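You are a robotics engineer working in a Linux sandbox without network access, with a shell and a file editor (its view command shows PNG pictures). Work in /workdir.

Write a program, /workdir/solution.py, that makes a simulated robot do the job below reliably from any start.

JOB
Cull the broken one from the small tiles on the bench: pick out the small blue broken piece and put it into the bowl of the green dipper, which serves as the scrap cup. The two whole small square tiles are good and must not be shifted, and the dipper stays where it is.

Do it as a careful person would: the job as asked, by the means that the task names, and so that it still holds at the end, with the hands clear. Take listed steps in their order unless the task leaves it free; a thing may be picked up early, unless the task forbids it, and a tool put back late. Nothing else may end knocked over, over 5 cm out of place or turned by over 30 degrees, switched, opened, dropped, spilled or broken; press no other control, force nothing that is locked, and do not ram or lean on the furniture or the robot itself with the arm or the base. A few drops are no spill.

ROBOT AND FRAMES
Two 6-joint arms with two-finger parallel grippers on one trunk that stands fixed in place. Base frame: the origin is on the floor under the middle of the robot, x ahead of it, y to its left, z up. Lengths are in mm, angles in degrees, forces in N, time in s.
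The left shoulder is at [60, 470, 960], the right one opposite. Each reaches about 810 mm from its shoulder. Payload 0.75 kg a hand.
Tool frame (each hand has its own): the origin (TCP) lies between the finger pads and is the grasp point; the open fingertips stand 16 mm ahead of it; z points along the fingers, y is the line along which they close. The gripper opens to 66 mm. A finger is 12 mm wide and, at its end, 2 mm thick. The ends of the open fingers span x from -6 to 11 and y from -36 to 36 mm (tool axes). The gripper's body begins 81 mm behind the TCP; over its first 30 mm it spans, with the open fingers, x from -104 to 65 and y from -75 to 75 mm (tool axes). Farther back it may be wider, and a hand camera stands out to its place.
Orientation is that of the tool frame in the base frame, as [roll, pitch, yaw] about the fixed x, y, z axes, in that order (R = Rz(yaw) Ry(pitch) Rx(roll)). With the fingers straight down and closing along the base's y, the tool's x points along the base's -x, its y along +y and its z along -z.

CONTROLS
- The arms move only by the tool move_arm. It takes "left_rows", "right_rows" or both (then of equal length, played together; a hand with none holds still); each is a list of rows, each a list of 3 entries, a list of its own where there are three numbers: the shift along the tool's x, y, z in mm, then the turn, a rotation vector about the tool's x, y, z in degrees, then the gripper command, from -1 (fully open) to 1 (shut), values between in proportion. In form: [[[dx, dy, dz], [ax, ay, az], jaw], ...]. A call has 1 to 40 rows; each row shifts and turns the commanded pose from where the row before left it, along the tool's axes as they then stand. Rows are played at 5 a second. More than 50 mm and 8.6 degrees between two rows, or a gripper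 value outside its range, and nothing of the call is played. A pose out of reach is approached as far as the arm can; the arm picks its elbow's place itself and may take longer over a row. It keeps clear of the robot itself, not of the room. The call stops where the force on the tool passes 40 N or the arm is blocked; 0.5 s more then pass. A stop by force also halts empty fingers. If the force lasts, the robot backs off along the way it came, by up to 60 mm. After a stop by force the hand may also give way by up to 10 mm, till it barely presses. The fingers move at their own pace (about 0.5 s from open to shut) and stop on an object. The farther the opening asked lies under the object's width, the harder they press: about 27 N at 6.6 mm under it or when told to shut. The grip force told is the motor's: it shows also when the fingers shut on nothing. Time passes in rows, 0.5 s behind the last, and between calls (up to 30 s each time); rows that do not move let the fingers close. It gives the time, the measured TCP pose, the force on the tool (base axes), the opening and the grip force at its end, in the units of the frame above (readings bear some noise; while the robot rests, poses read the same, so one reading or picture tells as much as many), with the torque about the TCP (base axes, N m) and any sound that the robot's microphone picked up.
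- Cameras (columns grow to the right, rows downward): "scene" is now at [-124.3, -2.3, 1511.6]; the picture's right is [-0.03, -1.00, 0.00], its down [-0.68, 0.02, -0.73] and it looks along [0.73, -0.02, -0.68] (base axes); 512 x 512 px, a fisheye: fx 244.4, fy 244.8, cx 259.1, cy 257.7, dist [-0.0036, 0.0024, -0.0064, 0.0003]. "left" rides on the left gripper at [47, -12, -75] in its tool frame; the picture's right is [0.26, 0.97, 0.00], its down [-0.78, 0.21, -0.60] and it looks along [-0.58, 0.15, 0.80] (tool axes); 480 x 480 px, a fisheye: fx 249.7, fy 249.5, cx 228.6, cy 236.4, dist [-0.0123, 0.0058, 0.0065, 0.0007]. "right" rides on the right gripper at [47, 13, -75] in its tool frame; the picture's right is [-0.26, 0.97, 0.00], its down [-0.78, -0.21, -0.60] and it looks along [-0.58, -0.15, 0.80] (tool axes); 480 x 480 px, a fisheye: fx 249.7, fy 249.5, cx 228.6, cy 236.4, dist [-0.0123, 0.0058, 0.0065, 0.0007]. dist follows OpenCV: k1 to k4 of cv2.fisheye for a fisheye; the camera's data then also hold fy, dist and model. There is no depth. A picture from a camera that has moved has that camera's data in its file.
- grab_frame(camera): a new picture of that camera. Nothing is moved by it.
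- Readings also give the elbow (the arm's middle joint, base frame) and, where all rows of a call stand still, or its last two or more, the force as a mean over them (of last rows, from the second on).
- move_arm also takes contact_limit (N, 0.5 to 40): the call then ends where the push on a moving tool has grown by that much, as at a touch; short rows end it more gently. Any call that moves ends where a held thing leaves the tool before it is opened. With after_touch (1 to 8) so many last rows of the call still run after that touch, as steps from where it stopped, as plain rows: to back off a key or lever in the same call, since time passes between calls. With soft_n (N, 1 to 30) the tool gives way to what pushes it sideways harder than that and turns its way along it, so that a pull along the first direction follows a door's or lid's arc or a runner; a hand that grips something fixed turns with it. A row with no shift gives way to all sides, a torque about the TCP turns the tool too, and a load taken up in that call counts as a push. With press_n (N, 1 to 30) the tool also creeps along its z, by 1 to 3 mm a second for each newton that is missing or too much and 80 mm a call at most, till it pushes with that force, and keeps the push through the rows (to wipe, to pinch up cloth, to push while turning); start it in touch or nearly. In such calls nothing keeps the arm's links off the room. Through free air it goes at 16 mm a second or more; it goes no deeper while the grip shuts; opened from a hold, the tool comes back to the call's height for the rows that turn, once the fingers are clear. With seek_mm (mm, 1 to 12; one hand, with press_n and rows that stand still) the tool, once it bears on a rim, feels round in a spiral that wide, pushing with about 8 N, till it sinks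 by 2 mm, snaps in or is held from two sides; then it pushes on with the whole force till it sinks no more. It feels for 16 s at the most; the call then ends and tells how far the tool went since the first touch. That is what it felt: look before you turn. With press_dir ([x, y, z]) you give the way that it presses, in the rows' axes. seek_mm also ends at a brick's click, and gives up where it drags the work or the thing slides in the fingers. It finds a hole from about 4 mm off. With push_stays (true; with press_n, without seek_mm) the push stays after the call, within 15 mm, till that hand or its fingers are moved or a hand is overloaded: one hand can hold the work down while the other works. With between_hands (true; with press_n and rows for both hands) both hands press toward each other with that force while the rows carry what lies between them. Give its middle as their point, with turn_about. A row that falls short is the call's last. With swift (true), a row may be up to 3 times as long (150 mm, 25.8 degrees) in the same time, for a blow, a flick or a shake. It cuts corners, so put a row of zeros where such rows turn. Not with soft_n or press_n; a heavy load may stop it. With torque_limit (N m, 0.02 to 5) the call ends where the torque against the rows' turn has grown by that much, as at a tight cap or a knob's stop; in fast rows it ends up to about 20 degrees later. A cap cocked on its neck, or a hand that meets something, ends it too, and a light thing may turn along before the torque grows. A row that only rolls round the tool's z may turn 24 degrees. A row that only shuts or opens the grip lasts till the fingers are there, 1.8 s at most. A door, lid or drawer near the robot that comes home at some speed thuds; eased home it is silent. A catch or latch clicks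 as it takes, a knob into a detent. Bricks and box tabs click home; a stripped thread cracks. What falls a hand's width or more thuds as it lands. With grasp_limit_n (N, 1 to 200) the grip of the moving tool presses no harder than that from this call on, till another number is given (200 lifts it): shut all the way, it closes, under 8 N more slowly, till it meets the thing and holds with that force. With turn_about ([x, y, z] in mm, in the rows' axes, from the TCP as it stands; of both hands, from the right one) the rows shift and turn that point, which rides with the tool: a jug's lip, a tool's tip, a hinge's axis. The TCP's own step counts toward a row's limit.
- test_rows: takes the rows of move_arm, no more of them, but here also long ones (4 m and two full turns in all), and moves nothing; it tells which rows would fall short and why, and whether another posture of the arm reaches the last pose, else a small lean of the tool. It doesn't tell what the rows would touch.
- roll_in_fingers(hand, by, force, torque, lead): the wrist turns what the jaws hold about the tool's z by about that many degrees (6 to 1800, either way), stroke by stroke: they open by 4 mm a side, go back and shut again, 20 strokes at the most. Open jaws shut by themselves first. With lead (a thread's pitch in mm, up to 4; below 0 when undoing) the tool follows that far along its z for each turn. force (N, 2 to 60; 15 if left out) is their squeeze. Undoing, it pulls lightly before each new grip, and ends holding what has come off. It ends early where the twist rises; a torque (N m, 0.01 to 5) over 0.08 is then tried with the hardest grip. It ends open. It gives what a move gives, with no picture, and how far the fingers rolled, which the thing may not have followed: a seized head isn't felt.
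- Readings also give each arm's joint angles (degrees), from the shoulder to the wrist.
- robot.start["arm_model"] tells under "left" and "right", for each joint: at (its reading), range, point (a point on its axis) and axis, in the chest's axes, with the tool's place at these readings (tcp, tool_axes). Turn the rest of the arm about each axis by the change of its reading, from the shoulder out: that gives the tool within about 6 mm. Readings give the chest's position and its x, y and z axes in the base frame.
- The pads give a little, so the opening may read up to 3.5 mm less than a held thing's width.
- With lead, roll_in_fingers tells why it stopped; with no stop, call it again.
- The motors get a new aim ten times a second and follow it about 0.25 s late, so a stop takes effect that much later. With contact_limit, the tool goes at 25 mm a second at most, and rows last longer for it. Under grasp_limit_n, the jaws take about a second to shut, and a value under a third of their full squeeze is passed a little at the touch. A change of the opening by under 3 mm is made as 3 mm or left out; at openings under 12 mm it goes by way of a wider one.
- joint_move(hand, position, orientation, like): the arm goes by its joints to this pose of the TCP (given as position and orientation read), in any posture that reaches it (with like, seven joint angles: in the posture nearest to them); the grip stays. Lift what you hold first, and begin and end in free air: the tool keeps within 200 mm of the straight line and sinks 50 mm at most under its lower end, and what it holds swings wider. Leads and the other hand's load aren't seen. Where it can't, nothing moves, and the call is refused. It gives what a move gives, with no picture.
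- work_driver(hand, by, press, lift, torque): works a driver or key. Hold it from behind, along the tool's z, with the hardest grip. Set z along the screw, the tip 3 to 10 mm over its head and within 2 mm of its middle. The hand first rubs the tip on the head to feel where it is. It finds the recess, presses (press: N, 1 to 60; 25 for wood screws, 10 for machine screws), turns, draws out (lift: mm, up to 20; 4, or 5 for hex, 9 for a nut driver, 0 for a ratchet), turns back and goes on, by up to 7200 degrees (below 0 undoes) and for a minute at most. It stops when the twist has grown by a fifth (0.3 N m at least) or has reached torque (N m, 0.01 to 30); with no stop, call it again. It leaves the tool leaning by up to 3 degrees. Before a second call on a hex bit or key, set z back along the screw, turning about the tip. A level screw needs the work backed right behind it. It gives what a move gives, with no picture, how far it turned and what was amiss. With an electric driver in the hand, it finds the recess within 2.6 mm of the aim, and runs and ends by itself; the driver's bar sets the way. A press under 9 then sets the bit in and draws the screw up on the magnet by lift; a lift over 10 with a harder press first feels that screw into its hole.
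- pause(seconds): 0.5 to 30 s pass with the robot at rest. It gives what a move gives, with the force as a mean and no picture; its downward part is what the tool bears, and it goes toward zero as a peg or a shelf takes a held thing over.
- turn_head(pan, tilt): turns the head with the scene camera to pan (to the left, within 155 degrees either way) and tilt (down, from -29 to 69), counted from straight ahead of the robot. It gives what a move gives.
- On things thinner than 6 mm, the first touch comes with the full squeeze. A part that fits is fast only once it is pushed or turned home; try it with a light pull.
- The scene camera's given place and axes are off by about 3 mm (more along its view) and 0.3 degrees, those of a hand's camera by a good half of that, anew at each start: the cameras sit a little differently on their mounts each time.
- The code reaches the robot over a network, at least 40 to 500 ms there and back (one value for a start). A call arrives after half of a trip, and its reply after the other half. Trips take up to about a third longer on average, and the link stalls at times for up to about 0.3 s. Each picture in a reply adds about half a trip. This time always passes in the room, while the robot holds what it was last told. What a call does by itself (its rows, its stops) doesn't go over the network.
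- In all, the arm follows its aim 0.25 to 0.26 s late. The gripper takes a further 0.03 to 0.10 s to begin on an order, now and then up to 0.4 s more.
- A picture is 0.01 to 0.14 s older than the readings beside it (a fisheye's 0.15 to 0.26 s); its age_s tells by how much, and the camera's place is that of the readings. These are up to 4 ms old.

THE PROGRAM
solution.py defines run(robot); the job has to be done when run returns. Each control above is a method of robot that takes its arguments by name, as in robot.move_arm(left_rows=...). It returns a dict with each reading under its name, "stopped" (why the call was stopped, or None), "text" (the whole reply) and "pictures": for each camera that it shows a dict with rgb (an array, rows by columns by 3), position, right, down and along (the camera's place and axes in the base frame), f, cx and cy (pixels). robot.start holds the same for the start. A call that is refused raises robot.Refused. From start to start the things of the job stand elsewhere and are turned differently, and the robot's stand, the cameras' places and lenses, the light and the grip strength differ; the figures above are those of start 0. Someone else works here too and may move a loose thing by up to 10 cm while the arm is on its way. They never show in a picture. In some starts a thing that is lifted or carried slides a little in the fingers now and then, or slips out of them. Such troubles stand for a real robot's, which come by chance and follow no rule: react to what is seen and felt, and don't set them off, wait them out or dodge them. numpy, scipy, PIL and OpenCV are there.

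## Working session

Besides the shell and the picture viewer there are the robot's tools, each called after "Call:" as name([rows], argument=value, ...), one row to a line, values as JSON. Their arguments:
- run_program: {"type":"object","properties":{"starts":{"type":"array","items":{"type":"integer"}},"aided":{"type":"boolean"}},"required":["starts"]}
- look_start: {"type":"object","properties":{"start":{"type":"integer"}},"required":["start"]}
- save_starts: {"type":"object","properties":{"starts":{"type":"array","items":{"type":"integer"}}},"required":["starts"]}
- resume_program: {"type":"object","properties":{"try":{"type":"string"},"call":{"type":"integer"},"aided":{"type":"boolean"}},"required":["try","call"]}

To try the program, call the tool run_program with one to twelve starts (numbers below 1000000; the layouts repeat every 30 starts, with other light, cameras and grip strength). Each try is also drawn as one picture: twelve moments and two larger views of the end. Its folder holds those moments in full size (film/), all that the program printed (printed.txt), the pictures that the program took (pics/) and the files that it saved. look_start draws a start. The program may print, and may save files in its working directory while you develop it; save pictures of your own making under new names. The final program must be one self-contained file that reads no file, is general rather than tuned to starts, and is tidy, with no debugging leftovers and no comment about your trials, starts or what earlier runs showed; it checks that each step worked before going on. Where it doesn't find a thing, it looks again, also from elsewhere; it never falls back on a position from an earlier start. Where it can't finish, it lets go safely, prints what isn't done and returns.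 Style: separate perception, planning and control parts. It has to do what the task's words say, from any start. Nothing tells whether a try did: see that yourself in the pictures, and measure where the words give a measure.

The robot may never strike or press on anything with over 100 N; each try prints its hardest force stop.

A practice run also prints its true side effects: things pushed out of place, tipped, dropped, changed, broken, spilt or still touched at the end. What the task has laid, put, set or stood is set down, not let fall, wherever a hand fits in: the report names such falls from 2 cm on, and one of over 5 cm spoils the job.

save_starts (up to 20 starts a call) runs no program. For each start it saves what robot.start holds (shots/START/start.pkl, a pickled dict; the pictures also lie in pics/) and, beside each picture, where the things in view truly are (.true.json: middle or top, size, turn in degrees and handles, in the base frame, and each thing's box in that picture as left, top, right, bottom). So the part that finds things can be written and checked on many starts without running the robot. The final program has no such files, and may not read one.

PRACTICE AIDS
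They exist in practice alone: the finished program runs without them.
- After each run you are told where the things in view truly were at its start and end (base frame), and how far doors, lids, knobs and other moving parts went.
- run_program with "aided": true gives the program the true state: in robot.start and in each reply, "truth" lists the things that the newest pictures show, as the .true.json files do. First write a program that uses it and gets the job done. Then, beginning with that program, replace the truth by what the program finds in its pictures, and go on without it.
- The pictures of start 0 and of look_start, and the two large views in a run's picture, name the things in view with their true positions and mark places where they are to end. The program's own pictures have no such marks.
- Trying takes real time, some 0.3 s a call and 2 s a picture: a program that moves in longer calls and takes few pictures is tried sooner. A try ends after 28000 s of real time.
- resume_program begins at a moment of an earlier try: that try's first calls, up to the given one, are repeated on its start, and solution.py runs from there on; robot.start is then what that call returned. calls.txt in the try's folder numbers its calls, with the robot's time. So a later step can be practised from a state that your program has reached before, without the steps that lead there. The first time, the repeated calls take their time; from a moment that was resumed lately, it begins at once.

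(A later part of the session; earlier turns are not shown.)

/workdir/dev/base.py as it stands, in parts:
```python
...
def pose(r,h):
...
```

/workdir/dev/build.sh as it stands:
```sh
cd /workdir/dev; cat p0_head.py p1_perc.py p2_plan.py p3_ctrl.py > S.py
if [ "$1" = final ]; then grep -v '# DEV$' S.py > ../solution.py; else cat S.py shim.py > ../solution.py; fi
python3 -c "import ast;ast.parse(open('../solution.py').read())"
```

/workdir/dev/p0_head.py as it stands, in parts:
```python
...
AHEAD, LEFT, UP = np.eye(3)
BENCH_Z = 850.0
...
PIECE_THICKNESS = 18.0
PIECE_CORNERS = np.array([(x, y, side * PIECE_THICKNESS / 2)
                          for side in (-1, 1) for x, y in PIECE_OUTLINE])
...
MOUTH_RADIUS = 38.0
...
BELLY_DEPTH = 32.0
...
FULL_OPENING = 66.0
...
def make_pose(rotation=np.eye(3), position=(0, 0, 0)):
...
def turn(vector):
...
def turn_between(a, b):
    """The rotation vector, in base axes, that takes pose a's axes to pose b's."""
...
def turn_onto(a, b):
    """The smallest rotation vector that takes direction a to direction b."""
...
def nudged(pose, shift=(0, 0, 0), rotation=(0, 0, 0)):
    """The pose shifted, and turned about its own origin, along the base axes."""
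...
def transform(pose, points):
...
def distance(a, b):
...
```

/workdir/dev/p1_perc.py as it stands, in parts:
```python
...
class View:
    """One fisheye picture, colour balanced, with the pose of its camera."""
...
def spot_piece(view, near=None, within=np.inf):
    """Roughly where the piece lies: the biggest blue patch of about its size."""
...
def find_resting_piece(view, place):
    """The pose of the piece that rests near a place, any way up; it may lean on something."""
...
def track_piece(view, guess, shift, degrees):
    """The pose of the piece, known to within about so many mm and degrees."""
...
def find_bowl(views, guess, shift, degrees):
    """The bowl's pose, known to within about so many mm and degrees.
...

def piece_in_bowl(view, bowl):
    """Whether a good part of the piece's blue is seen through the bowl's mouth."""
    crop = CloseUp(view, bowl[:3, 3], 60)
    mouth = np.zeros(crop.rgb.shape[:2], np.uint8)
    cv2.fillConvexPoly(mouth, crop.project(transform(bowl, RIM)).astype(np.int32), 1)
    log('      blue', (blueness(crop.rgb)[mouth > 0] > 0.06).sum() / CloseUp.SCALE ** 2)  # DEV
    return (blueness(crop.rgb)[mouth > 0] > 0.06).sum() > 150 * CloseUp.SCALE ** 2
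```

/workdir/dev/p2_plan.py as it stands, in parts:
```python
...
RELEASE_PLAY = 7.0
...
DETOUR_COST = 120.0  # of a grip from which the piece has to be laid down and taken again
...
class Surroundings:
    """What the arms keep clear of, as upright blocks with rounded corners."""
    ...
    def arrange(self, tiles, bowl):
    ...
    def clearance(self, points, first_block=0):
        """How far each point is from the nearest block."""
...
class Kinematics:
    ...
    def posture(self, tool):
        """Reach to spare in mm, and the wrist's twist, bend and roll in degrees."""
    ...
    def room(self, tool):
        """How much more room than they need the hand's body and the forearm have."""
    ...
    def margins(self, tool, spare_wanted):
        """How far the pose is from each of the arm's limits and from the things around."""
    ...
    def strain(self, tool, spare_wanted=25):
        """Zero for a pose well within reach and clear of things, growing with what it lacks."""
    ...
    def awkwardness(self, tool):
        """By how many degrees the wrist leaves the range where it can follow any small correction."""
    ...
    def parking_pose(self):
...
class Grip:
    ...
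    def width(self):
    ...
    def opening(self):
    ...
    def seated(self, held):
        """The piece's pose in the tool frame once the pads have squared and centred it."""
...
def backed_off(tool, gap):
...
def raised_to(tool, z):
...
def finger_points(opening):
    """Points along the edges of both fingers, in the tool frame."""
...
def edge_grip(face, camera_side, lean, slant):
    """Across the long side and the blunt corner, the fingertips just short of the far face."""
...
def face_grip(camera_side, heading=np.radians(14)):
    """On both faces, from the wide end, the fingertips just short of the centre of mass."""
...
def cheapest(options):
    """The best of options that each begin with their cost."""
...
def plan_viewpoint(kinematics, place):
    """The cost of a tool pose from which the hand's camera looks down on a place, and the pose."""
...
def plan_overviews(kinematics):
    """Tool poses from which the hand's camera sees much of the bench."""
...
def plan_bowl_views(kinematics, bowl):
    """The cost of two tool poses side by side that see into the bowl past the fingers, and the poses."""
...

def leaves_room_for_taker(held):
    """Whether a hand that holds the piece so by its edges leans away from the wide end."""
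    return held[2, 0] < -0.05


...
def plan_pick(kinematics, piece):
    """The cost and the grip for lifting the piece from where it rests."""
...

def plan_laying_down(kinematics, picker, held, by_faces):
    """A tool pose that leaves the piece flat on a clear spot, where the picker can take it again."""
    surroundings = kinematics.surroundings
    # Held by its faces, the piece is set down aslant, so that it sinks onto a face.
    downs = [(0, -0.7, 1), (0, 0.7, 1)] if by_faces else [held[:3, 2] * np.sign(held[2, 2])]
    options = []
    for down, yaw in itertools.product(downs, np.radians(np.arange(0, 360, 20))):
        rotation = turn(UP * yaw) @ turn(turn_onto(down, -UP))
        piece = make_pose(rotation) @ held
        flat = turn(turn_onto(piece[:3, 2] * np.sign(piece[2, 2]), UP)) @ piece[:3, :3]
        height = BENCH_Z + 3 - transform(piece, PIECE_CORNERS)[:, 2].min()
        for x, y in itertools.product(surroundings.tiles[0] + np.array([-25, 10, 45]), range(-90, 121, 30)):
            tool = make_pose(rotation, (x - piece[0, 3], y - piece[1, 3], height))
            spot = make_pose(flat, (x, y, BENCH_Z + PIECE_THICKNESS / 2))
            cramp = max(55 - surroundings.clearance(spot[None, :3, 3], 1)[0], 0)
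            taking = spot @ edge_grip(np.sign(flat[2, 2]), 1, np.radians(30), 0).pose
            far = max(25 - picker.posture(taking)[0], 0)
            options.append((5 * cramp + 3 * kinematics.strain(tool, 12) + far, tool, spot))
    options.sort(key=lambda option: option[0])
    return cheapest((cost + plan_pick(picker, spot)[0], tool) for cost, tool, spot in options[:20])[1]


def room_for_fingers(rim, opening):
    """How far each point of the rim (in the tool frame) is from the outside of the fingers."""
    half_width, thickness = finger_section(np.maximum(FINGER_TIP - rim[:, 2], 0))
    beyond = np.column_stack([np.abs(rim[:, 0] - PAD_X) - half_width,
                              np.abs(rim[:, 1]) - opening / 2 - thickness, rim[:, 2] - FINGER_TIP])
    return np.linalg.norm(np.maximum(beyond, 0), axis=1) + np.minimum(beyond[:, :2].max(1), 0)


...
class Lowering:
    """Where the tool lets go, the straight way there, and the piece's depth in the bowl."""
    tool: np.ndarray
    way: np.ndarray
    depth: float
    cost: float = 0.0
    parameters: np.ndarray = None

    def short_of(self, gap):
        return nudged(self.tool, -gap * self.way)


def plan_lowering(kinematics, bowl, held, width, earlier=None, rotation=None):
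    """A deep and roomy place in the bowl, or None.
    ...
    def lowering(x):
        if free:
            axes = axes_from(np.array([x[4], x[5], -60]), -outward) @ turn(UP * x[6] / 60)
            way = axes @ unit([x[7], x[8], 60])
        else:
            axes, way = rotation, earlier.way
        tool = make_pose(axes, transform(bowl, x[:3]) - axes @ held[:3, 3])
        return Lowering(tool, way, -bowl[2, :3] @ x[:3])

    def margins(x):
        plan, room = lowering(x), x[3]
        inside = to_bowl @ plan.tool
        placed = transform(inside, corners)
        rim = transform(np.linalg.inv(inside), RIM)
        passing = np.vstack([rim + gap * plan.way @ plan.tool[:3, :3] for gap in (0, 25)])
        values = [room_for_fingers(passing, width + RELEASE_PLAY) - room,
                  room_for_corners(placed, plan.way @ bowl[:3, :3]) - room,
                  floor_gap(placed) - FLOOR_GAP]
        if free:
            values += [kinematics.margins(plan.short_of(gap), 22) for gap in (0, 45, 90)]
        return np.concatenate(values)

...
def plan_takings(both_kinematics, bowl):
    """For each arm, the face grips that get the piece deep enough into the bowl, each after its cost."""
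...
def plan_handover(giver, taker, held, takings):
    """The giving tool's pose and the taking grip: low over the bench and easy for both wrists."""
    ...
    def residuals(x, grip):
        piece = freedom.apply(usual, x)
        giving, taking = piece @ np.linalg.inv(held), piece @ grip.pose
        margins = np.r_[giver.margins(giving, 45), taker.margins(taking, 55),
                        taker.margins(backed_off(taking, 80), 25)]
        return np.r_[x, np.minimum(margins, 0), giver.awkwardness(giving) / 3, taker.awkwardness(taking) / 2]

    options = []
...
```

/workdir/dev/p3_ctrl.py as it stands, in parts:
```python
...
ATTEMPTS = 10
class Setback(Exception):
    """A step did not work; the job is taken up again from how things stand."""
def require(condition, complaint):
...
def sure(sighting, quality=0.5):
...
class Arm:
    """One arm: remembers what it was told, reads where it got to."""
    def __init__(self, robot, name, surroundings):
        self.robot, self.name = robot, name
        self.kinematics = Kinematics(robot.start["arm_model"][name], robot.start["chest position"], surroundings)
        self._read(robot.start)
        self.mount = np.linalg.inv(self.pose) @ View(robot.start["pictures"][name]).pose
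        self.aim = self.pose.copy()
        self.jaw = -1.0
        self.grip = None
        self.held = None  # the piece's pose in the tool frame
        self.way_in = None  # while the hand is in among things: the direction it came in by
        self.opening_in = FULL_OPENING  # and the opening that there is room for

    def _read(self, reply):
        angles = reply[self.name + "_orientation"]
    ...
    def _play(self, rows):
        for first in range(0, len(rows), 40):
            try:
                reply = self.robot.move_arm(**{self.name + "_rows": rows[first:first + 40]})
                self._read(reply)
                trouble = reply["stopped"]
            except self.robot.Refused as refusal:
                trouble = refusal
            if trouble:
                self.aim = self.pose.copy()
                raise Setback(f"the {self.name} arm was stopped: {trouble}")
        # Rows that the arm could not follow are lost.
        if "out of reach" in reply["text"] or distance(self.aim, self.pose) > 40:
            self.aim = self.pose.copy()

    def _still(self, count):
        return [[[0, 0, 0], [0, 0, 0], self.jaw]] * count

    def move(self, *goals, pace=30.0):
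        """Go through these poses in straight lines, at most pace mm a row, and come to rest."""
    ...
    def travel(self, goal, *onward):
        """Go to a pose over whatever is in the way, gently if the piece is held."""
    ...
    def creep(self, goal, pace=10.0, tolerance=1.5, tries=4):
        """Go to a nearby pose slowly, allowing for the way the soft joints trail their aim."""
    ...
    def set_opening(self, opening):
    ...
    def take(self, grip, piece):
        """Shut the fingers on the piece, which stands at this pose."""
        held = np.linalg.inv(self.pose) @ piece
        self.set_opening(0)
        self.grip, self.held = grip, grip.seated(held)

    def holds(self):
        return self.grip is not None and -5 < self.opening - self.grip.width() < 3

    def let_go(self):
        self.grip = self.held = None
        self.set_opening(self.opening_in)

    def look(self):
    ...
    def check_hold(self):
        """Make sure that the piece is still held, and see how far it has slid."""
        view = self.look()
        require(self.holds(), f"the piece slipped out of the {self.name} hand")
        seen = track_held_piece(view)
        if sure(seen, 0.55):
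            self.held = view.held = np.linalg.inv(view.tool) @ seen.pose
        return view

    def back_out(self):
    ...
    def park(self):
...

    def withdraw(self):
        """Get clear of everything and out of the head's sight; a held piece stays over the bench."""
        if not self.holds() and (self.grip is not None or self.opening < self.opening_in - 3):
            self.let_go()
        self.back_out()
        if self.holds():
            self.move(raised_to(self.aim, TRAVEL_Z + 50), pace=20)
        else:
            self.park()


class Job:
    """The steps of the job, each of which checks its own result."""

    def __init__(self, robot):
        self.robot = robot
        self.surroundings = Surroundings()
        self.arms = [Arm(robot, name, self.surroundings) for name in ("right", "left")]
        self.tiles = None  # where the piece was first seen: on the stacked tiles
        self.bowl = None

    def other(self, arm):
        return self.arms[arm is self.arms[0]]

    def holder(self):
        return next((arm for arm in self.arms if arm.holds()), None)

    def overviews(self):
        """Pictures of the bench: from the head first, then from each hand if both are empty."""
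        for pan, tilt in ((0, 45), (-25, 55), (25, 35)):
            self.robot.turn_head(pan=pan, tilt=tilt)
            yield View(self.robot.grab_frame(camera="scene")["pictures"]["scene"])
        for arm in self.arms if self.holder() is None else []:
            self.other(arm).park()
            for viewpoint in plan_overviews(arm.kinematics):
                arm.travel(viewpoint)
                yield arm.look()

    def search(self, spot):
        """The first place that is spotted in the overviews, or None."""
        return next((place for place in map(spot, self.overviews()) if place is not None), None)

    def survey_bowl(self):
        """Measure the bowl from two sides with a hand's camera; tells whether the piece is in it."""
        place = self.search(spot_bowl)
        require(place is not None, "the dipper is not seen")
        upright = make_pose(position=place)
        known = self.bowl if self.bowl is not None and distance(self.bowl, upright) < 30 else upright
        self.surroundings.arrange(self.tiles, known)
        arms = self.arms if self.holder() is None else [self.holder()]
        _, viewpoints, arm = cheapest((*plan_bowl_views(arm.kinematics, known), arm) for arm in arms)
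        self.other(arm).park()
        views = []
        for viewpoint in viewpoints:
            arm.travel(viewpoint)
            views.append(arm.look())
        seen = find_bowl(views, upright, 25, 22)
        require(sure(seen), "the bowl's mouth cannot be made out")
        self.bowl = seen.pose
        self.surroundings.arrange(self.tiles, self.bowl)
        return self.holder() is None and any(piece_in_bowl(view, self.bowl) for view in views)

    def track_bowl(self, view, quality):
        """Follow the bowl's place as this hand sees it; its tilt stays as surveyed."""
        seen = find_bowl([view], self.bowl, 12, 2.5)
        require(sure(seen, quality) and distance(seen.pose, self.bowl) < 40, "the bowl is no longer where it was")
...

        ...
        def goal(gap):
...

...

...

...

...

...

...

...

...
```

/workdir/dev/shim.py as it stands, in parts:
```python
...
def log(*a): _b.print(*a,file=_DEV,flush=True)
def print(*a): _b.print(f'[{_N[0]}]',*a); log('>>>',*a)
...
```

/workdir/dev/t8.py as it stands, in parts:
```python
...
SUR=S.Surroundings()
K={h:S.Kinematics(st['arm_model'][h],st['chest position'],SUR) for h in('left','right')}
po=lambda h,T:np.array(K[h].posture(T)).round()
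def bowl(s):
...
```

```bash
cd /workdir/dev; python3 - <<'E'
def sub(path, old, new, count=1):
    s=open(path).read(); assert s.count(old)>=1,(path,old); open(path,'w').write(s.replace(old,new,count))
sub('p2_plan.py','''        margins = np.r_[giver.margins(giving, 45), taker.margins(taking, 55),
                        taker.margins(backed_off(taking, 80), 25)]
        return np.r_[x, np.minimum(margins, 0), giver.awkwardness(giving) / 3, taker.awkwardness(taking) / 2]
''','''        margins = np.r_[giver.margins(giving, 30), taker.margins(taking, 45),
                        taker.margins(backed_off(taking, 80), 15)] - 10
        return np.r_[x, np.minimum(margins, 0), giver.awkwardness(giving) / 3, taker.awkwardness(taking) / 2]
''')
sub('p2_plan.py','''def leaves_room_for_taker(held):
    """Whether a hand that holds the piece so by its edges leans away from the wide end."""
    return held[2, 0] < -0.05
''','''def leaves_room_for_taker(held):
    """Whether a hand that holds the piece so by its edges stays clear of the wide end."""
    return held[2, 0] < 0.05
''')
p='p3_ctrl.py'
sub(p,'''        self.opening_in = FULL_OPENING  # and the opening that there is room for
''','''        self.opening_in = FULL_OPENING  # and the opening that there is room for
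        self.wound_up = False  # a joint has run into its end stop
''')
sub(p,'''        # Rows that the arm could not follow are lost.
        if "out of reach" in reply["text"] or distance(self.aim, self.pose) > 40:
            self.aim = self.pose.copy()
''','''        # Rows that the arm could not follow are lost.
        if "out of reach" in reply["text"] or distance(self.aim, self.pose) > 40:
            self.aim = self.pose.copy()
        if "at its end" in reply["text"] and not self.wound_up:
            self.wound_up = True
            raise Setback(f"a joint of the {self.name} arm is at its end")
''')
sub(p,'''        held = np.linalg.inv(self.pose) @ piece
        self.set_opening(0)
        self.grip, self.held = grip, grip.seated(held)

    def holds(self):
        return self.grip is not None and -5 < self.opening - self.grip.width() < 3
''','''        held = np.linalg.inv(self.pose) @ piece
        self.set_opening(0)
        require(-5 < self.opening - grip.width() < 3, f"the {self.name} hand did not get a proper grip")
        self.grip, self.held = grip, grip.seated(held)

    def holds(self):
        return self.grip is not None and self.opening > self.grip.width() / 2

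    def require_hold(self):
        require(self.holds(), f"the piece slipped out of the {self.name} hand")
''')
sub(p,'''        view = self.look()
        require(self.holds(), f"the piece slipped out of the {self.name} hand")
        seen''','''        self.require_hold()
        view = self.look()
        seen''')
sub(p,'''    def withdraw(self):''','''    def unwind(self):
        """Get back to the arm's usual posture, well above everything."""
        self.move(raised_to(self.aim, 1160), pace=20)
        parking = self.kinematics.parking_pose()
        angles = Rotation.from_matrix(parking[:3, :3]).as_euler("xyz", degrees=True)
        try:
            self._read(self.robot.joint_move(
                hand=self.name, position=parking[:3, 3].tolist(), orientation=angles.tolist(),
                like=list(self.robot.start[self.name + "_joint angles"])))
        except self.robot.Refused as refusal:
            raise Setback(f"the {self.name} arm could not be unwound: {refusal}") from None
        self.aim, self.wound_up = self.pose.copy(), False

    def withdraw(self):''')
sub(p,'''        self.back_out()
        if self.holds():
''','''        self.back_out()
        if self.wound_up:
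            self.unwind()
        if self.holds():
''')
s=open(p).read()
a=s.index('class Job')
s=s[:a]+'''class Job:
    """The steps of the job, each of which checks its own result."""

    def __init__(self, robot):
        self.robot = robot
        self.surroundings = Surroundings()
        self.arms = [Arm(robot, name, self.surroundings) for name in ("right", "left")]
        self.tiles = None  # where the piece was first seen: on the stacked tiles
        self.bowl = None
        self.takings = {}  # for each arm, the face grips with which it reaches into the bowl

    def other(self, arm):
        return self.arms[arm is self.arms[0]]

    def holder(self):
        return next((arm for arm in self.arms if arm.holds()), None)

    def movable_arms(self):
        """The arms that may move about: while one holds the piece over the bench, only that one."""
        return self.arms if self.holder() is None else [self.holder()]

    def withdraw(self):
        for arm in sorted(self.arms, key=Arm.holds):
            arm.withdraw()

    def overviews(self):
        """Pictures of the bench: from the head first, then from the hands."""
        for pan, tilt in ((0, 45), (-25, 55), (25, 35)):
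            self.robot.turn_head(pan=pan, tilt=tilt)
            yield View(self.robot.grab_frame(camera="scene")["pictures"]["scene"])
        for arm in self.movable_arms():
            self.other(arm).park()
            for viewpoint in plan_overviews(arm.kinematics):
                arm.travel(viewpoint)
                yield arm.look()

    def search(self, spot, name):
        """The first place that is spotted in the overviews."""
        place = next((place for place in map(spot, self.overviews()) if place is not None), None)
        require(place is not None, f"the {name} is not seen")
        return place

    def survey_bowl(self):
        """Measure the bowl from two sides with a hand's camera; tells whether the piece is in it."""
        upright = make_pose(position=self.search(spot_bowl, "dipper"))
        known = self.bowl if self.bowl is not None and distance(self.bowl, upright) < 30 else upright
        self.surroundings.arrange(self.tiles, known)
        _, viewpoints, arm = cheapest((*plan_bowl_views(arm.kinematics, known), arm)
                                      for arm in self.movable_arms())
        self.other(arm).park()
        views = []
        for viewpoint in viewpoints:
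            arm.travel(viewpoint)
            views.append(arm.look())
        seen = find_bowl(views, upright, 25, 22)
        require(sure(seen), "the bowl's mouth cannot be made out")
        self.bowl = seen.pose
        self.surroundings.arrange(self.tiles, self.bowl)
        return self.holder() is None and any(piece_in_bowl(view, self.bowl) for view in views)

    def track_bowl(self, view, quality):
        """Follow the bowl's place as this hand sees it; its tilt stays as surveyed."""
        seen = find_bowl([view], self.bowl, 12, 2.5)
        require(sure(seen, quality) and distance(seen.pose, self.bowl) < 40, "the bowl is no longer where it was")
        self.bowl = make_pose(self.bowl[:3, :3], seen.pose[:3, 3])

    def view_piece(self, arm, place):
        """The pose of the piece that was spotted at a place, from near by."""
        self.other(arm).park()
        for _ in range(3):
            arm.travel(plan_viewpoint(arm.kinematics, place)[1])
            view = arm.look()
            seen = find_resting_piece(view, place)
            if sure(seen) and np.linalg.norm((seen.pose[:3, 3] - place)[:2]) < 45:
                return seen.pose
            place = spot_piece(view, place, 150)
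            require(place is not None, "the piece is no longer where it was spotted")
        raise Setback("the piece could not be made out from near by")

    def close_in(self, arm, piece, grip, gaps, track, tolerance):
        """Bring the open fingers round the piece step by step, looking after each step, and shut them."""
        def goal(gap):
            tool = piece @ grip.pose
            # Turning the wrist shifts the reading errors, so small turns are left out.
            if np.degrees(np.linalg.norm(turn_between(tool, arm.pose))) < (5 if grip.by_faces else 3):
                tool[:3, :3] = arm.pose[:3, :3]
            return backed_off(tool, gap)

        arm.set_opening(grip.opening())
        for gap in gaps:
            for _ in range(4):
                arm.way_in, arm.opening_in = goal(gap)[:3, 2], grip.opening()
                arm.creep(goal(gap))
                seen = track(arm.look(), piece)
                require(sure(seen) and distance(seen.pose, piece) < 30, "the piece is no longer where it was")
                piece = seen.pose
                miss = transform(np.linalg.inv(goal(gap)), arm.pose[:3, 3])
                log('      gap', gap, 'miss', miss.round(1))  # DEV
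                if (np.abs(miss) < np.add(tolerance, (gap / 12, gap / 12, gap / 4))).all():
                    break
            else:
                raise Setback(f"the {arm.name} hand could not be lined up with the piece")
        arm.take(grip, piece)

    def picking(self, arm, piece):
        """The cost of this arm's lifting the piece, with what follows from it, the grip and the arm."""
        cost, grip = plan_pick(arm.kinematics, piece)
        lowering_arm = arm if grip.by_faces else self.other(arm)
        return cost + (0 if self.takings[lowering_arm] else DETOUR_COST), grip, arm

    def pick(self):
        """Find the piece and lift it with the arm that suits best."""
        self.withdraw()
        place = self.search(spot_piece, "piece")
        viewer = min(self.arms, key=lambda arm: plan_viewpoint(arm.kinematics, place)[0])
        piece = self.view_piece(viewer, place)
        _, grip, arm = cheapest(self.picking(arm, piece) for arm in self.arms)
        if arm is not viewer:
            piece = self.view_piece(arm, piece[:3, 3])
            _, grip = plan_pick(arm.kinematics, piece)
        tool = piece @ grip.pose
        require(arm.kinematics.posture(tool)[0] > 0, "the piece is out of reach")
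        require(not lies_in_bowl(piece, self.bowl), "the piece seems to be in the bowl already")
        if np.degrees(np.linalg.norm(turn_between(tool, arm.pose))) > 45:
            arm.travel(backed_off(tool, 80))
        self.close_in(arm, piece, grip, (45, 22, 0), track_resting_piece, (3.5, 3.5, 2.5))
        arm.way_in = -UP
        arm.move(nudged(arm.aim, (-10, 0, 75)), pace=25)
        arm.way_in = None
        arm.require_hold()

    def lay_down(self, arm):
        """Leave the held piece on a clear spot of the bench."""
        picker = next((each for each in self.arms if self.takings.get(self.other(each))), arm)
        tool = plan_laying_down(arm.kinematics, picker.kinematics, arm.held, arm.grip.by_faces)
        arm.travel(nudged(tool, UP * 40))
        arm.way_in, arm.opening_in = tool[:3, 2], arm.grip.opening()
        arm.creep(tool, tries=2)
        arm.let_go()
        arm.withdraw()

    def hand_over(self, giver):
        taker = self.other(giver)
        giving, grip = plan_handover(giver.kinematics, taker.kinematics, giver.held, self.takings[taker])
        giver.travel(nudged(giving, UP * 15))
        giver.creep(giving, tolerance=6)
        giver.check_hold()
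        piece = giver.pose @ giver.held
        above = piece[:3, 2] * np.sign(piece[2, 2])
        viewpoint = nudged(backed_off(piece @ grip.pose, 85), above * 40)
        taker.travel(backed_off(viewpoint, 60), viewpoint)
        taker.way_in = viewpoint[:3, 2]
        seen = track_piece(taker.look(), piece, 15, 5)
        require(sure(seen), "the taking hand does not see the piece")
        self.close_in(taker, seen.pose, grip, (60, 30, 0),
                      lambda view, piece: track_piece(view, piece, 5, 3), (3.5, 3, 3.5))
        taker.way_in, giver.way_in, giver.opening_in = None, giver.pose[:3, 2], FULL_OPENING
        giver.let_go()
        giver.withdraw()

    def lowering(self, arm, *earlier):
        plan = plan_lowering(arm.kinematics, self.bowl, arm.held, arm.grip.width(), *earlier)
        require(plan is not None, "there is no way into the bowl")
        log('      plan', round(plan.depth, 1), round(plan.parameters[3], 1), np.round(arm.kinematics.posture(plan.tool)), np.round(arm.kinematics.room(plan.tool)))  # DEV
        return plan

    def set_in_bowl(self, arm, plan):
        arm.travel(plan.short_of(95))
        self.track_bowl(arm.check_hold(), 0.25)
        plan = self.lowering(arm, plan)
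        arm.way_in, arm.opening_in = plan.way, arm.grip.width() + RELEASE_PLAY
        arm.move(plan.short_of(85), pace=20)
        for gap in (70, 45, 20):
            for _ in range(4):
                arm.creep(plan.short_of(gap), tries=3)
                self.track_bowl(arm.check_hold(), 0.3)
                plan = self.lowering(arm, plan, arm.pose[:3, :3])
                miss = arm.pose[:3, 3] - plan.short_of(gap)[:3, 3]
                log('      gap', gap, 'miss', (miss @ arm.pose[:3, :3]).round(1))  # DEV
                if np.linalg.norm(np.cross(miss, plan.way)) < 3.5:
                    break
            else:
                raise Setback("the piece could not be lined up with the bowl")
        arm.creep(plan.tool, tries=3)
        find_bowl([arm.look()], self.bowl, 12, 2.5)  # DEV
        arm.let_go()
        arm.back_out()
        arm.set_opening(FULL_OPENING)
        view = arm.look()
        self.track_bowl(view, 0.3)
        require(piece_in_bowl(view, self.bowl), "the piece is not seen in the bowl")

    def deliver(self):
        """Get the held piece into the bowl, or else lay it down for a better grip."""
        arm = self.holder()
        arm.check_hold()
        if not arm.grip.by_faces and self.takings[self.other(arm)] and leaves_room_for_taker(arm.held):
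            self.hand_over(arm)
            arm = self.other(arm)
        plan = plan_lowering(arm.kinematics, self.bowl, arm.held, arm.grip.width()) if arm.grip.by_faces else None
        if plan is None or plan.depth < 0 or plan.room < 3:
            self.lay_down(arm)
            raise Setback("the piece had to be laid down, to be taken another way")
        self.set_in_bowl(arm, plan)

    def attempt(self):
        """Do what is left of the job."""
        self.withdraw()
        if self.tiles is None:
            self.tiles = self.search(spot_piece, "piece")
        if not self.survey_bowl():
            self.takings = dict(zip(self.arms, plan_takings([arm.kinematics for arm in self.arms], self.bowl)))
            require(any(self.takings.values()), "neither arm reaches into the bowl")
            if self.holder() is None:
                self.pick()
            self.deliver()

    def clear_hands(self):
        """Leave the piece on the bench if it is still held, and park both arms."""
        self.withdraw()
        if self.holder() is not None:
            self.lay_down(self.holder())


def succeeds(step, tries):
    for _ in range(tries):
        try:
            step()
            return True
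        except Setback as setback:
            print(f"Setback: {setback}.")
    return False


def run(robot):
    job = Job(robot)
    done = succeeds(job.attempt, ATTEMPTS)
    if not succeeds(job.clear_hands, 3):
        print("Not done: the hands could not be brought clear.")
    next(job.overviews())  # DEV
    print("The broken piece lies in the dipper's bowl." if done
          else "Not done: the broken piece is not in the dipper's bowl.")
'''
open(p,'w').write(s)
sub('p2_plan.py','''    """Where the tool lets go, the straight way there, and the piece's depth in the bowl."""
    tool: np.ndarray
    way: np.ndarray
    depth: float
''','''    """Where the tool lets go, the straight way there, the piece's depth and its room at the rim."""
    tool: np.ndarray
    way: np.ndarray
    depth: float
    room: float
''')
sub('p2_plan.py','return Lowering(tool, way, -bowl[2, :3] @ x[:3])','return Lowering(tool, way, -bowl[2, :3] @ x[:3], x[3])')
sub('p2_plan.py','''        plan, room = lowering(x), x[3]
''','''        plan = lowering(x)
''')
sub('p2_plan.py','RELEASE_PLAY) - room,','RELEASE_PLAY) - plan.room,')
sub('p2_plan.py','bowl[:3, :3]) - room,','bowl[:3, :3]) - plan.room,')
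sub('p1_perc.py','''def piece_in_bowl(view, bowl):''','''def lies_in_bowl(piece, bowl):
    return np.linalg.norm((piece[:3, 3] - transform(bowl, -BELLY_DEPTH * UP))[:2]) < MOUTH_RADIUS


def piece_in_bowl(view, bowl):''')
E
sh build.sh; python3 t23.py | grep -v " 30 0 \| 15 0 "; cat > t24.py <<'E'
from t8 import *
for s in (0,23,27,11):
    B,O=bowl(s); t0=time.time(); tk=S.plan_takings([K['right'],K['left']],B); print('layout',s,O,B[:3,3],[[round(c) for c,g in t] for t in tk],'%.1f'%(time.time()-t0))
    for arm,picker,grip in(('left','right',S.edge_grip(1,1,.3,0)),('right','right',S.edge_grip(-1,1,-.6,0)),('left','right',S.face_grip(1,-1.57)),('left','right',S.face_grip(1))):
        held=np.linalg.inv(grip.pose); t0=time.time()
        T=S.plan_laying_down(K[arm],K[picker],held,grip.by_faces); P=T@held
        flat=S.make_pose(S.turn(S.turn_onto(P[:3,2]*np.sign(P[2,2]),S.UP))@P[:3,:3],(*P[:2,3],859))
        print('  ',arm,P[:3,3],'z',P[:3,2]*100,po(arm,T),np.array(K[arm].room(T)),'clear',SUR.clearance(P[None,:3,3],1),'tips',S.transform(T,S.finger_points(grip.opening()))[:,2].min().round(),'repick',round(S.plan_pick(K[picker],flat)[0]),'%.1f'%(time.time()-t0))
E
python3 t24.py
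```

```text
layout 0 [ 500. -130.  874.]
   pick 54 [ 11.  26. -96.] [  3. -97. -26.] left 476
    15 6.5 -1 [500. -19. 995.] x [ -2. -78. -62.] z [  0. -62.  78.] giver [ 61.  53.  59. -77.] [11. 73.] taker [ 70. -43.  42. -23.] [38. 41.] 0.09s
    15 6.5 1 [ 501.  -32. 1000.] x [  8. -75. -66.] z [  9. -66.  75.] giver [ 50.  57.  68. -83.] [ 9. 52.] taker [ 65. -28.  38. 138.] [52. 68.] 0.13s
layout 2 [ 550. -130.  874.]
   pick 54 [ 11.  26. -96.] [  3. -97. -26.] left 699
    15 6.5 -1 [546. -11. 994.] x [  6. -78. -63.] z [-13. -63.  77.] giver [ 40.  50.  56. -80.] [25. 88.] taker [ 55. -42.  40. -15.] [32. 39.] 0.10s
    15 6.5 1 [540. -22. 995.] x [ 18. -69. -70.] z [ -4. -72.  69.] giver [ 39.  61.  63. -93.] [13. 54.] taker [ 54. -19.  37. 141.] [41. 82.] 0.12s
layout 4 [ 450. -130.  874.]
   pick 54 [ 11.  26. -96.] [  3. -97. -26.] left 321
    15 6.5 -1 [451. -18. 995.] x [ -9. -79. -61.] z [  0. -61.  79.] giver [101.  54.  52. -75.] [11. 78.] taker [ 99. -49.  40. -18.] [33. 35.] 0.10s
    15 6.5 1 [ 452.  -34. 1002.] x [  3. -75. -66.] z [  9. -66.  75.] giver [ 93.  59.  62. -86.] [ 9. 54.] taker [ 92. -30.  35. 139.] [45. 67.] 0.13s
layout 7 [ 450. -180.  874.]
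   pick 55 [ 11.  26. -96.] [  3. -97. -26.] left 510
    15 6.5 -1 [450. -40. 996.] x [ -6. -77. -63.] z [  4. -63.  77.] giver [108.  58.  56. -82.] [10. 74.] taker [ 83. -40.  40. -29.] [37. 22.] 0.23s
    15 6.5 1 [449. -19. 998.] x [  1. -74. -68.] z [ 14. -67.  73.] giver [ 86.  61.  63. -84.] [10. 59.] taker [ 96. -30.  38. 138.] [49. 35.] 0.18s
layout 13 [ 500. -180.  874.]
   pick 55 [ 11.  26. -96.] [  3. -97. -26.] left 696
    15 6.5 -1 [500. -35. 995.] x [  1. -77. -64.] z [  4. -64.  76.] giver [ 64.  56.  63. -82.] [13. 72.] taker [ 60. -35.  41. -32.] [37. 26.] 0.23s
    15 6.5 1 [500. -21. 996.] x [  5. -74. -67.] z [ 13. -66.  74.] giver [ 43.  58.  70. -81.] [10. 58.] taker [ 68. -29.  40. 138.] [46. 37.] 0.15s
layout 0 [ 500. -130.  874.] [555.  51. 920.] [[-46, -48], [-52]] 6.7
   left [475.   0. 862.] z [ -0.   0. 100.] [  9.  14.  80. -55.] [ 24. 104.] clear [53.] tips 858.0 repick 12 2.7
   right [475. -30. 862.] z [   0.   -0. -100.] [ -3. -35. 100. -88.] [-3. 88.] clear [50.] tips 858.0 repick 103 2.8
   left [475.   0. 873.] z [-53.  63. -57.] [ 97.  -2.  32. -86.] [13. 68.] clear [53.] tips 861.0 repick 1 3.0
   left [475.   0. 882.] z [  0.  82. -57.] [ 56. -32.  56. -26.] [-6. 13.] clear [53.] tips 870.0 repick 13 3.1
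layout 23 [ 550. -130.  874.] [533. 112. 920.] [[], [-57, -59]] 4.9
   left [525.   0. 862.] z [ -0.  -0. 100.] [-42.  16.  94. -69.] [ 4. 85.] clear [64.] tips 858.0 repick 15 2.7
   right [525. -30. 862.] z [   0.   -0. -100.] [  39.  -31.   58. -117.] [  9. 107.] clear [50.] tips 858.0 repick 171 2.8
   left [525.   0. 873.] z [-71.  41. -57.] [  59.   16.   42. -117.] [-10.  76.] clear [64.] tips 861.0 repick 12 3.6
   left [525. -30. 882.] z [ 28. -77.  57.] [ 29. -20.  52. 126.] [-35.  61.] clear [50.] tips 870.0 repick 23 3.0
layout 27 [ 500. -180.  874.] [503.   4. 920.] [[-68, -67], [-47]] 4.8
   left [475. 120. 862.] z [ -0.  -0. 100.] [ 79.  17.  66. -73.] [-29.  30.] clear [59.] tips 858.0 repick 116 2.8
   right [475. -90. 862.] z [   0.   -0. -100.] [  8. -32. 101. -69.] [-30.  49.] clear [32.] tips 858.0 repick 39 2.9
   left [475. -90. 873.] z [-53.  63. -57.] [ 28.   3.  47. -95.] [-10.  72.] clear [32.] tips 861.0 repick 8 3.0
   left [475. -90. 882.] z [-53.  63. -57.] [ 26.   3.  48. -95.] [-2. 76.] clear [32.] tips 870.0 repick 45 3.1
layout 11 [ 450. -180.  874.] [486.  -8. 920.] [[-55], [-71, -71]] 4.3
   left [425.  60. 862.] z [ -0.   0. 100.] [ 86.  16.  61. -61.] [13. 46.] clear [41.] tips 858.0 repick 23 2.8
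   right [425. -90. 862.] z [   0.    0. -100.] [ 171.  -36.   31. -120.] [ 10. 112.] clear [40.] tips 858.0 repick 42 2.8
   left [425. -90. 873.] z [-81.  14. -57.] [  12.   30.   69. -152.] [ 24. 102.] clear [40.] tips 861.0 repick 4 3.2
   left [425. -90. 882.] z [ 28. -77.  57.] [ 51. -13.  44. 113.] [-12.  41.] clear [40.] tips 870.0 repick 6 3.0
```

```bash
cd /workdir/dev; python3 - <<'E'
s=open('p2_plan.py').read()
a=s.index('def plan_laying_down'); b=s.index('def room_for_fingers')
s=s[:a]+'''def plan_laying_down(kinematics, picker, held, grip):
    """A tool pose that leaves the piece flat on a clear spot, where the picker can take it again."""
    surroundings = kinematics.surroundings
    spots = list(itertools.product(surroundings.tiles[0] + np.arange(-30, 50, 25), range(-270, 131, 20)))
    outline = np.vstack([transform(held, PIECE_CORNERS), finger_points(grip.opening())[::5]])
    # Held by its faces, the piece is set down aslant, so that it sinks onto a face.
    downs = [(0, -0.7, 1), (0, 0.7, 1)] if grip.by_faces else [held[:3, 2] * np.sign(held[2, 2])]
    options = []
    for down, yaw in itertools.product(downs, np.radians(np.arange(0, 360, 20))):
        rotation = turn(UP * yaw) @ turn(turn_onto(down, -UP))
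        piece = make_pose(rotation) @ held
        face = np.sign(piece[2, 2])
        flat = turn(turn_onto(face * piece[:3, 2], UP)) @ piece[:3, :3]
        height = BENCH_Z + 3 - transform(piece, PIECE_CORNERS)[:, 2].min()
        taking = edge_grip(face, 1, np.radians(25), 0).pose
        for x, y in spots:
            tool = make_pose(rotation, (x - piece[0, 3], y - piece[1, 3], height))
            spot = make_pose(flat, (x, y, BENCH_Z + PIECE_THICKNESS / 2))
            cramp = max(15 - surroundings.clearance(transform(tool, outline), 1).min(), 0)
            far = max(25 - picker.posture(spot @ taking)[0], 0)
            options.append((8 * cramp + 6 * kinematics.strain(tool, 15) + 2 * far, tool, spot))
    options.sort(key=lambda option: option[0])
    return cheapest((cost + plan_pick(picker, spot)[0], tool) for cost, tool, spot in options[:25])[1]


'''+s[b:]
open('p2_plan.py','w').write(s)
s=open('p3_ctrl.py').read(); s=s.replace('arm.held, arm.grip.by_faces)','arm.held, arm.grip)'); open('p3_ctrl.py','w').write(s)
E
sh build.sh; sed -i 's/held,grip.by_faces)/held,grip)/' t24.py; python3 t24.py
```

```text
layout 0 [ 500. -130.  874.] [555.  51. 920.] [[-46, -48], [-52]] 5.4
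   left [470.  10. 862.] z [ -0.   0. 100.] [ 20.  14.  76. -56.] [ 23. 104.] clear [52.] tips 858.0 repick 14 4.0
   right [ 470. -250.  862.] z [   0.   -0. -100.] [129. -35.  73. -64.] [ 4. 99.] clear [70.] tips 858.0 repick 24 4.0
   left [470. -10. 873.] z [-53.  63. -57.] [ 93.  -1.  33. -88.] [ 9. 76.] clear [64.] tips 861.0 repick 1 4.9
   left [470. -30. 882.] z [ 53. -63.  57.] [75.  1. 37. 88.] [11. 91.] clear [50.] tips 870.0 repick 14 4.9
layout 23 [ 550. -130.  874.] [533. 112. 920.] [[], [-57, -59]] 5.3
   left [520.  10. 862.] z [ -0.  -0. 100.] [-32.  16.  94. -69.] [-1. 85.] clear [54.] tips 858.0 repick 19 3.9
   right [ 520. -250.  862.] z [   0.   -0. -100.] [ 91. -35.  75. -70.] [ 4. 99.] clear [70.] tips 858.0 repick 25 4.5
   left [520. -30. 873.] z [-81.  14. -57.] [  17.   27.   62. -143.] [ -2. 111.] clear [50.] tips 861.0 repick 9 6.8
   left [520. -30. 882.] z [  0. -82.  57.] [  6. -28.  70. 145.] [-35.  37.] clear [50.] tips 870.0 repick 14 8.6
layout 27 [ 500. -180.  874.] [503.   4. 920.] [[-68, -67], [-47]] 8.2
   left [470. 130. 862.] z [ -0.  -0. 100.] [ 89.  18.  64. -74.] [-21.  26.] clear [64.] tips 858.0 repick 126 6.5
   right [ 470. -270.  862.] z [   0.   -0. -100.] [142. -36.  70. -64.] [ 4. 99.] clear [40.] tips 858.0 repick 20 6.7
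   left [470. -70. 873.] z [-81.  14. -57.] [  10.   29.   68. -147.] [ 18. 107.] clear [33.] tips 861.0 repick 8 8.4
   left [470. -90. 882.] z [-53.  63. -57.] [ 29.   3.  48. -96.] [-1. 79.] clear [37.] tips 870.0 repick 45 8.6
layout 11 [ 450. -180.  874.] [486.  -8. 920.] [[-55], [-71, -71]] 7.4
   left [420.  50. 862.] z [ -0.   0. 100.] [ 80.  16.  63. -62.] [17. 54.] clear [47.] tips 858.0 repick 18 6.4
   right [ 420. -270.  862.] z [   0.   -0. -100.] [178. -36.  69. -58.] [ 4. 99.] clear [40.] tips 858.0 repick 20 5.9
   left [420. -90. 873.] z [-28.  77. -57.] [ 54. -14.  42. -67.] [-10.  39.] clear [40.] tips 861.0 repick 10 8.3
   left [420. -90. 882.] z [-28.  77. -57.] [ 52. -13.  43. -67.] [-1. 41.] clear [40.] tips 870.0 repick 51 7.4
```

```bash
cd /workdir/dev; python3 - <<'E'
s=open('p2_plan.py').read()
old=s[s.index("    # Held by its faces, the piece is set down aslant"):s.index("        rotation = turn(UP * yaw) @ turn(turn_onto(down, -UP))")]
new='''    # Set down aslant, the piece sinks onto a face when the fingers open.
    if grip.by_faces:
        downs = [(0, (0, side * 0.7, 1)) for side in (-1, 1)]
    else:
        downs = [(abs(tilt), turn(LEFT * np.radians(tilt)) @ held[:3, 2] * np.sign(held[2, 2]))
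                 for tilt in (-22, 0, 22)]
    options = []
    for (cost, down), yaw in itertools.product(downs, np.radians(np.arange(0, 360, 24))):
'''
s=s.replace(old,new).replace("options.append((8 * cramp + 6 *","options.append((cost + 8 * cramp + 6 *")
open('p2_plan.py','w').write(s)
E
sh build.sh; python3 t24.py | head -10
```

```text
layout 0 [ 500. -130.  874.] [555.  51. 920.] [[-46, -48], [-52]] 8.8
   left [470.  10. 862.] z [ -0.   0. 100.] [ 20.  14.  76. -56.] [ 23. 104.] clear [52.] tips 858.0 repick 14 5.3
   right [ 470. -250.  862.] z [   0.   -0. -100.] [129. -35.  73. -64.] [ 4. 99.] clear [70.] tips 858.0 repick 24 6.3
   left [470.  10. 873.] z [-71.  41. -57.] [ 101.   22.   36. -127.] [ 24. 100.] clear [52.] tips 861.0 repick 1 6.4
   left [470. -30. 882.] z [-17.  80. -57.] [ 57. -25.  48. -44.] [-1. 45.] clear [50.] tips 870.0 repick 14 6.6
layout 23 [ 550. -130.  874.] [533. 112. 920.] [[], [-57, -59]] 7.9
   left [520. -10. 874.] z [-37.   0.  93.] [ 21.  36.  64. -68.] [  7. 115.] clear [70.] tips 865.0 repick 21 6.8
   right [ 520. -250.  862.] z [   0.   -0. -100.] [ 91. -35.  75. -70.] [ 4. 99.] clear [70.] tips 858.0 repick 25 7.9
   left [520. -10. 873.] z [-81.   9. -57.] [  27.   29.   61. -148.] [  1. 107.] clear [70.] tips 861.0 repick 20 6.4
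   left [520. -70. 882.] z [ 33. -75.  57.] [  8. -13.  58. 114.] [-4. 73.] clear [10.] tips 870.0 repick 29 6.2
```

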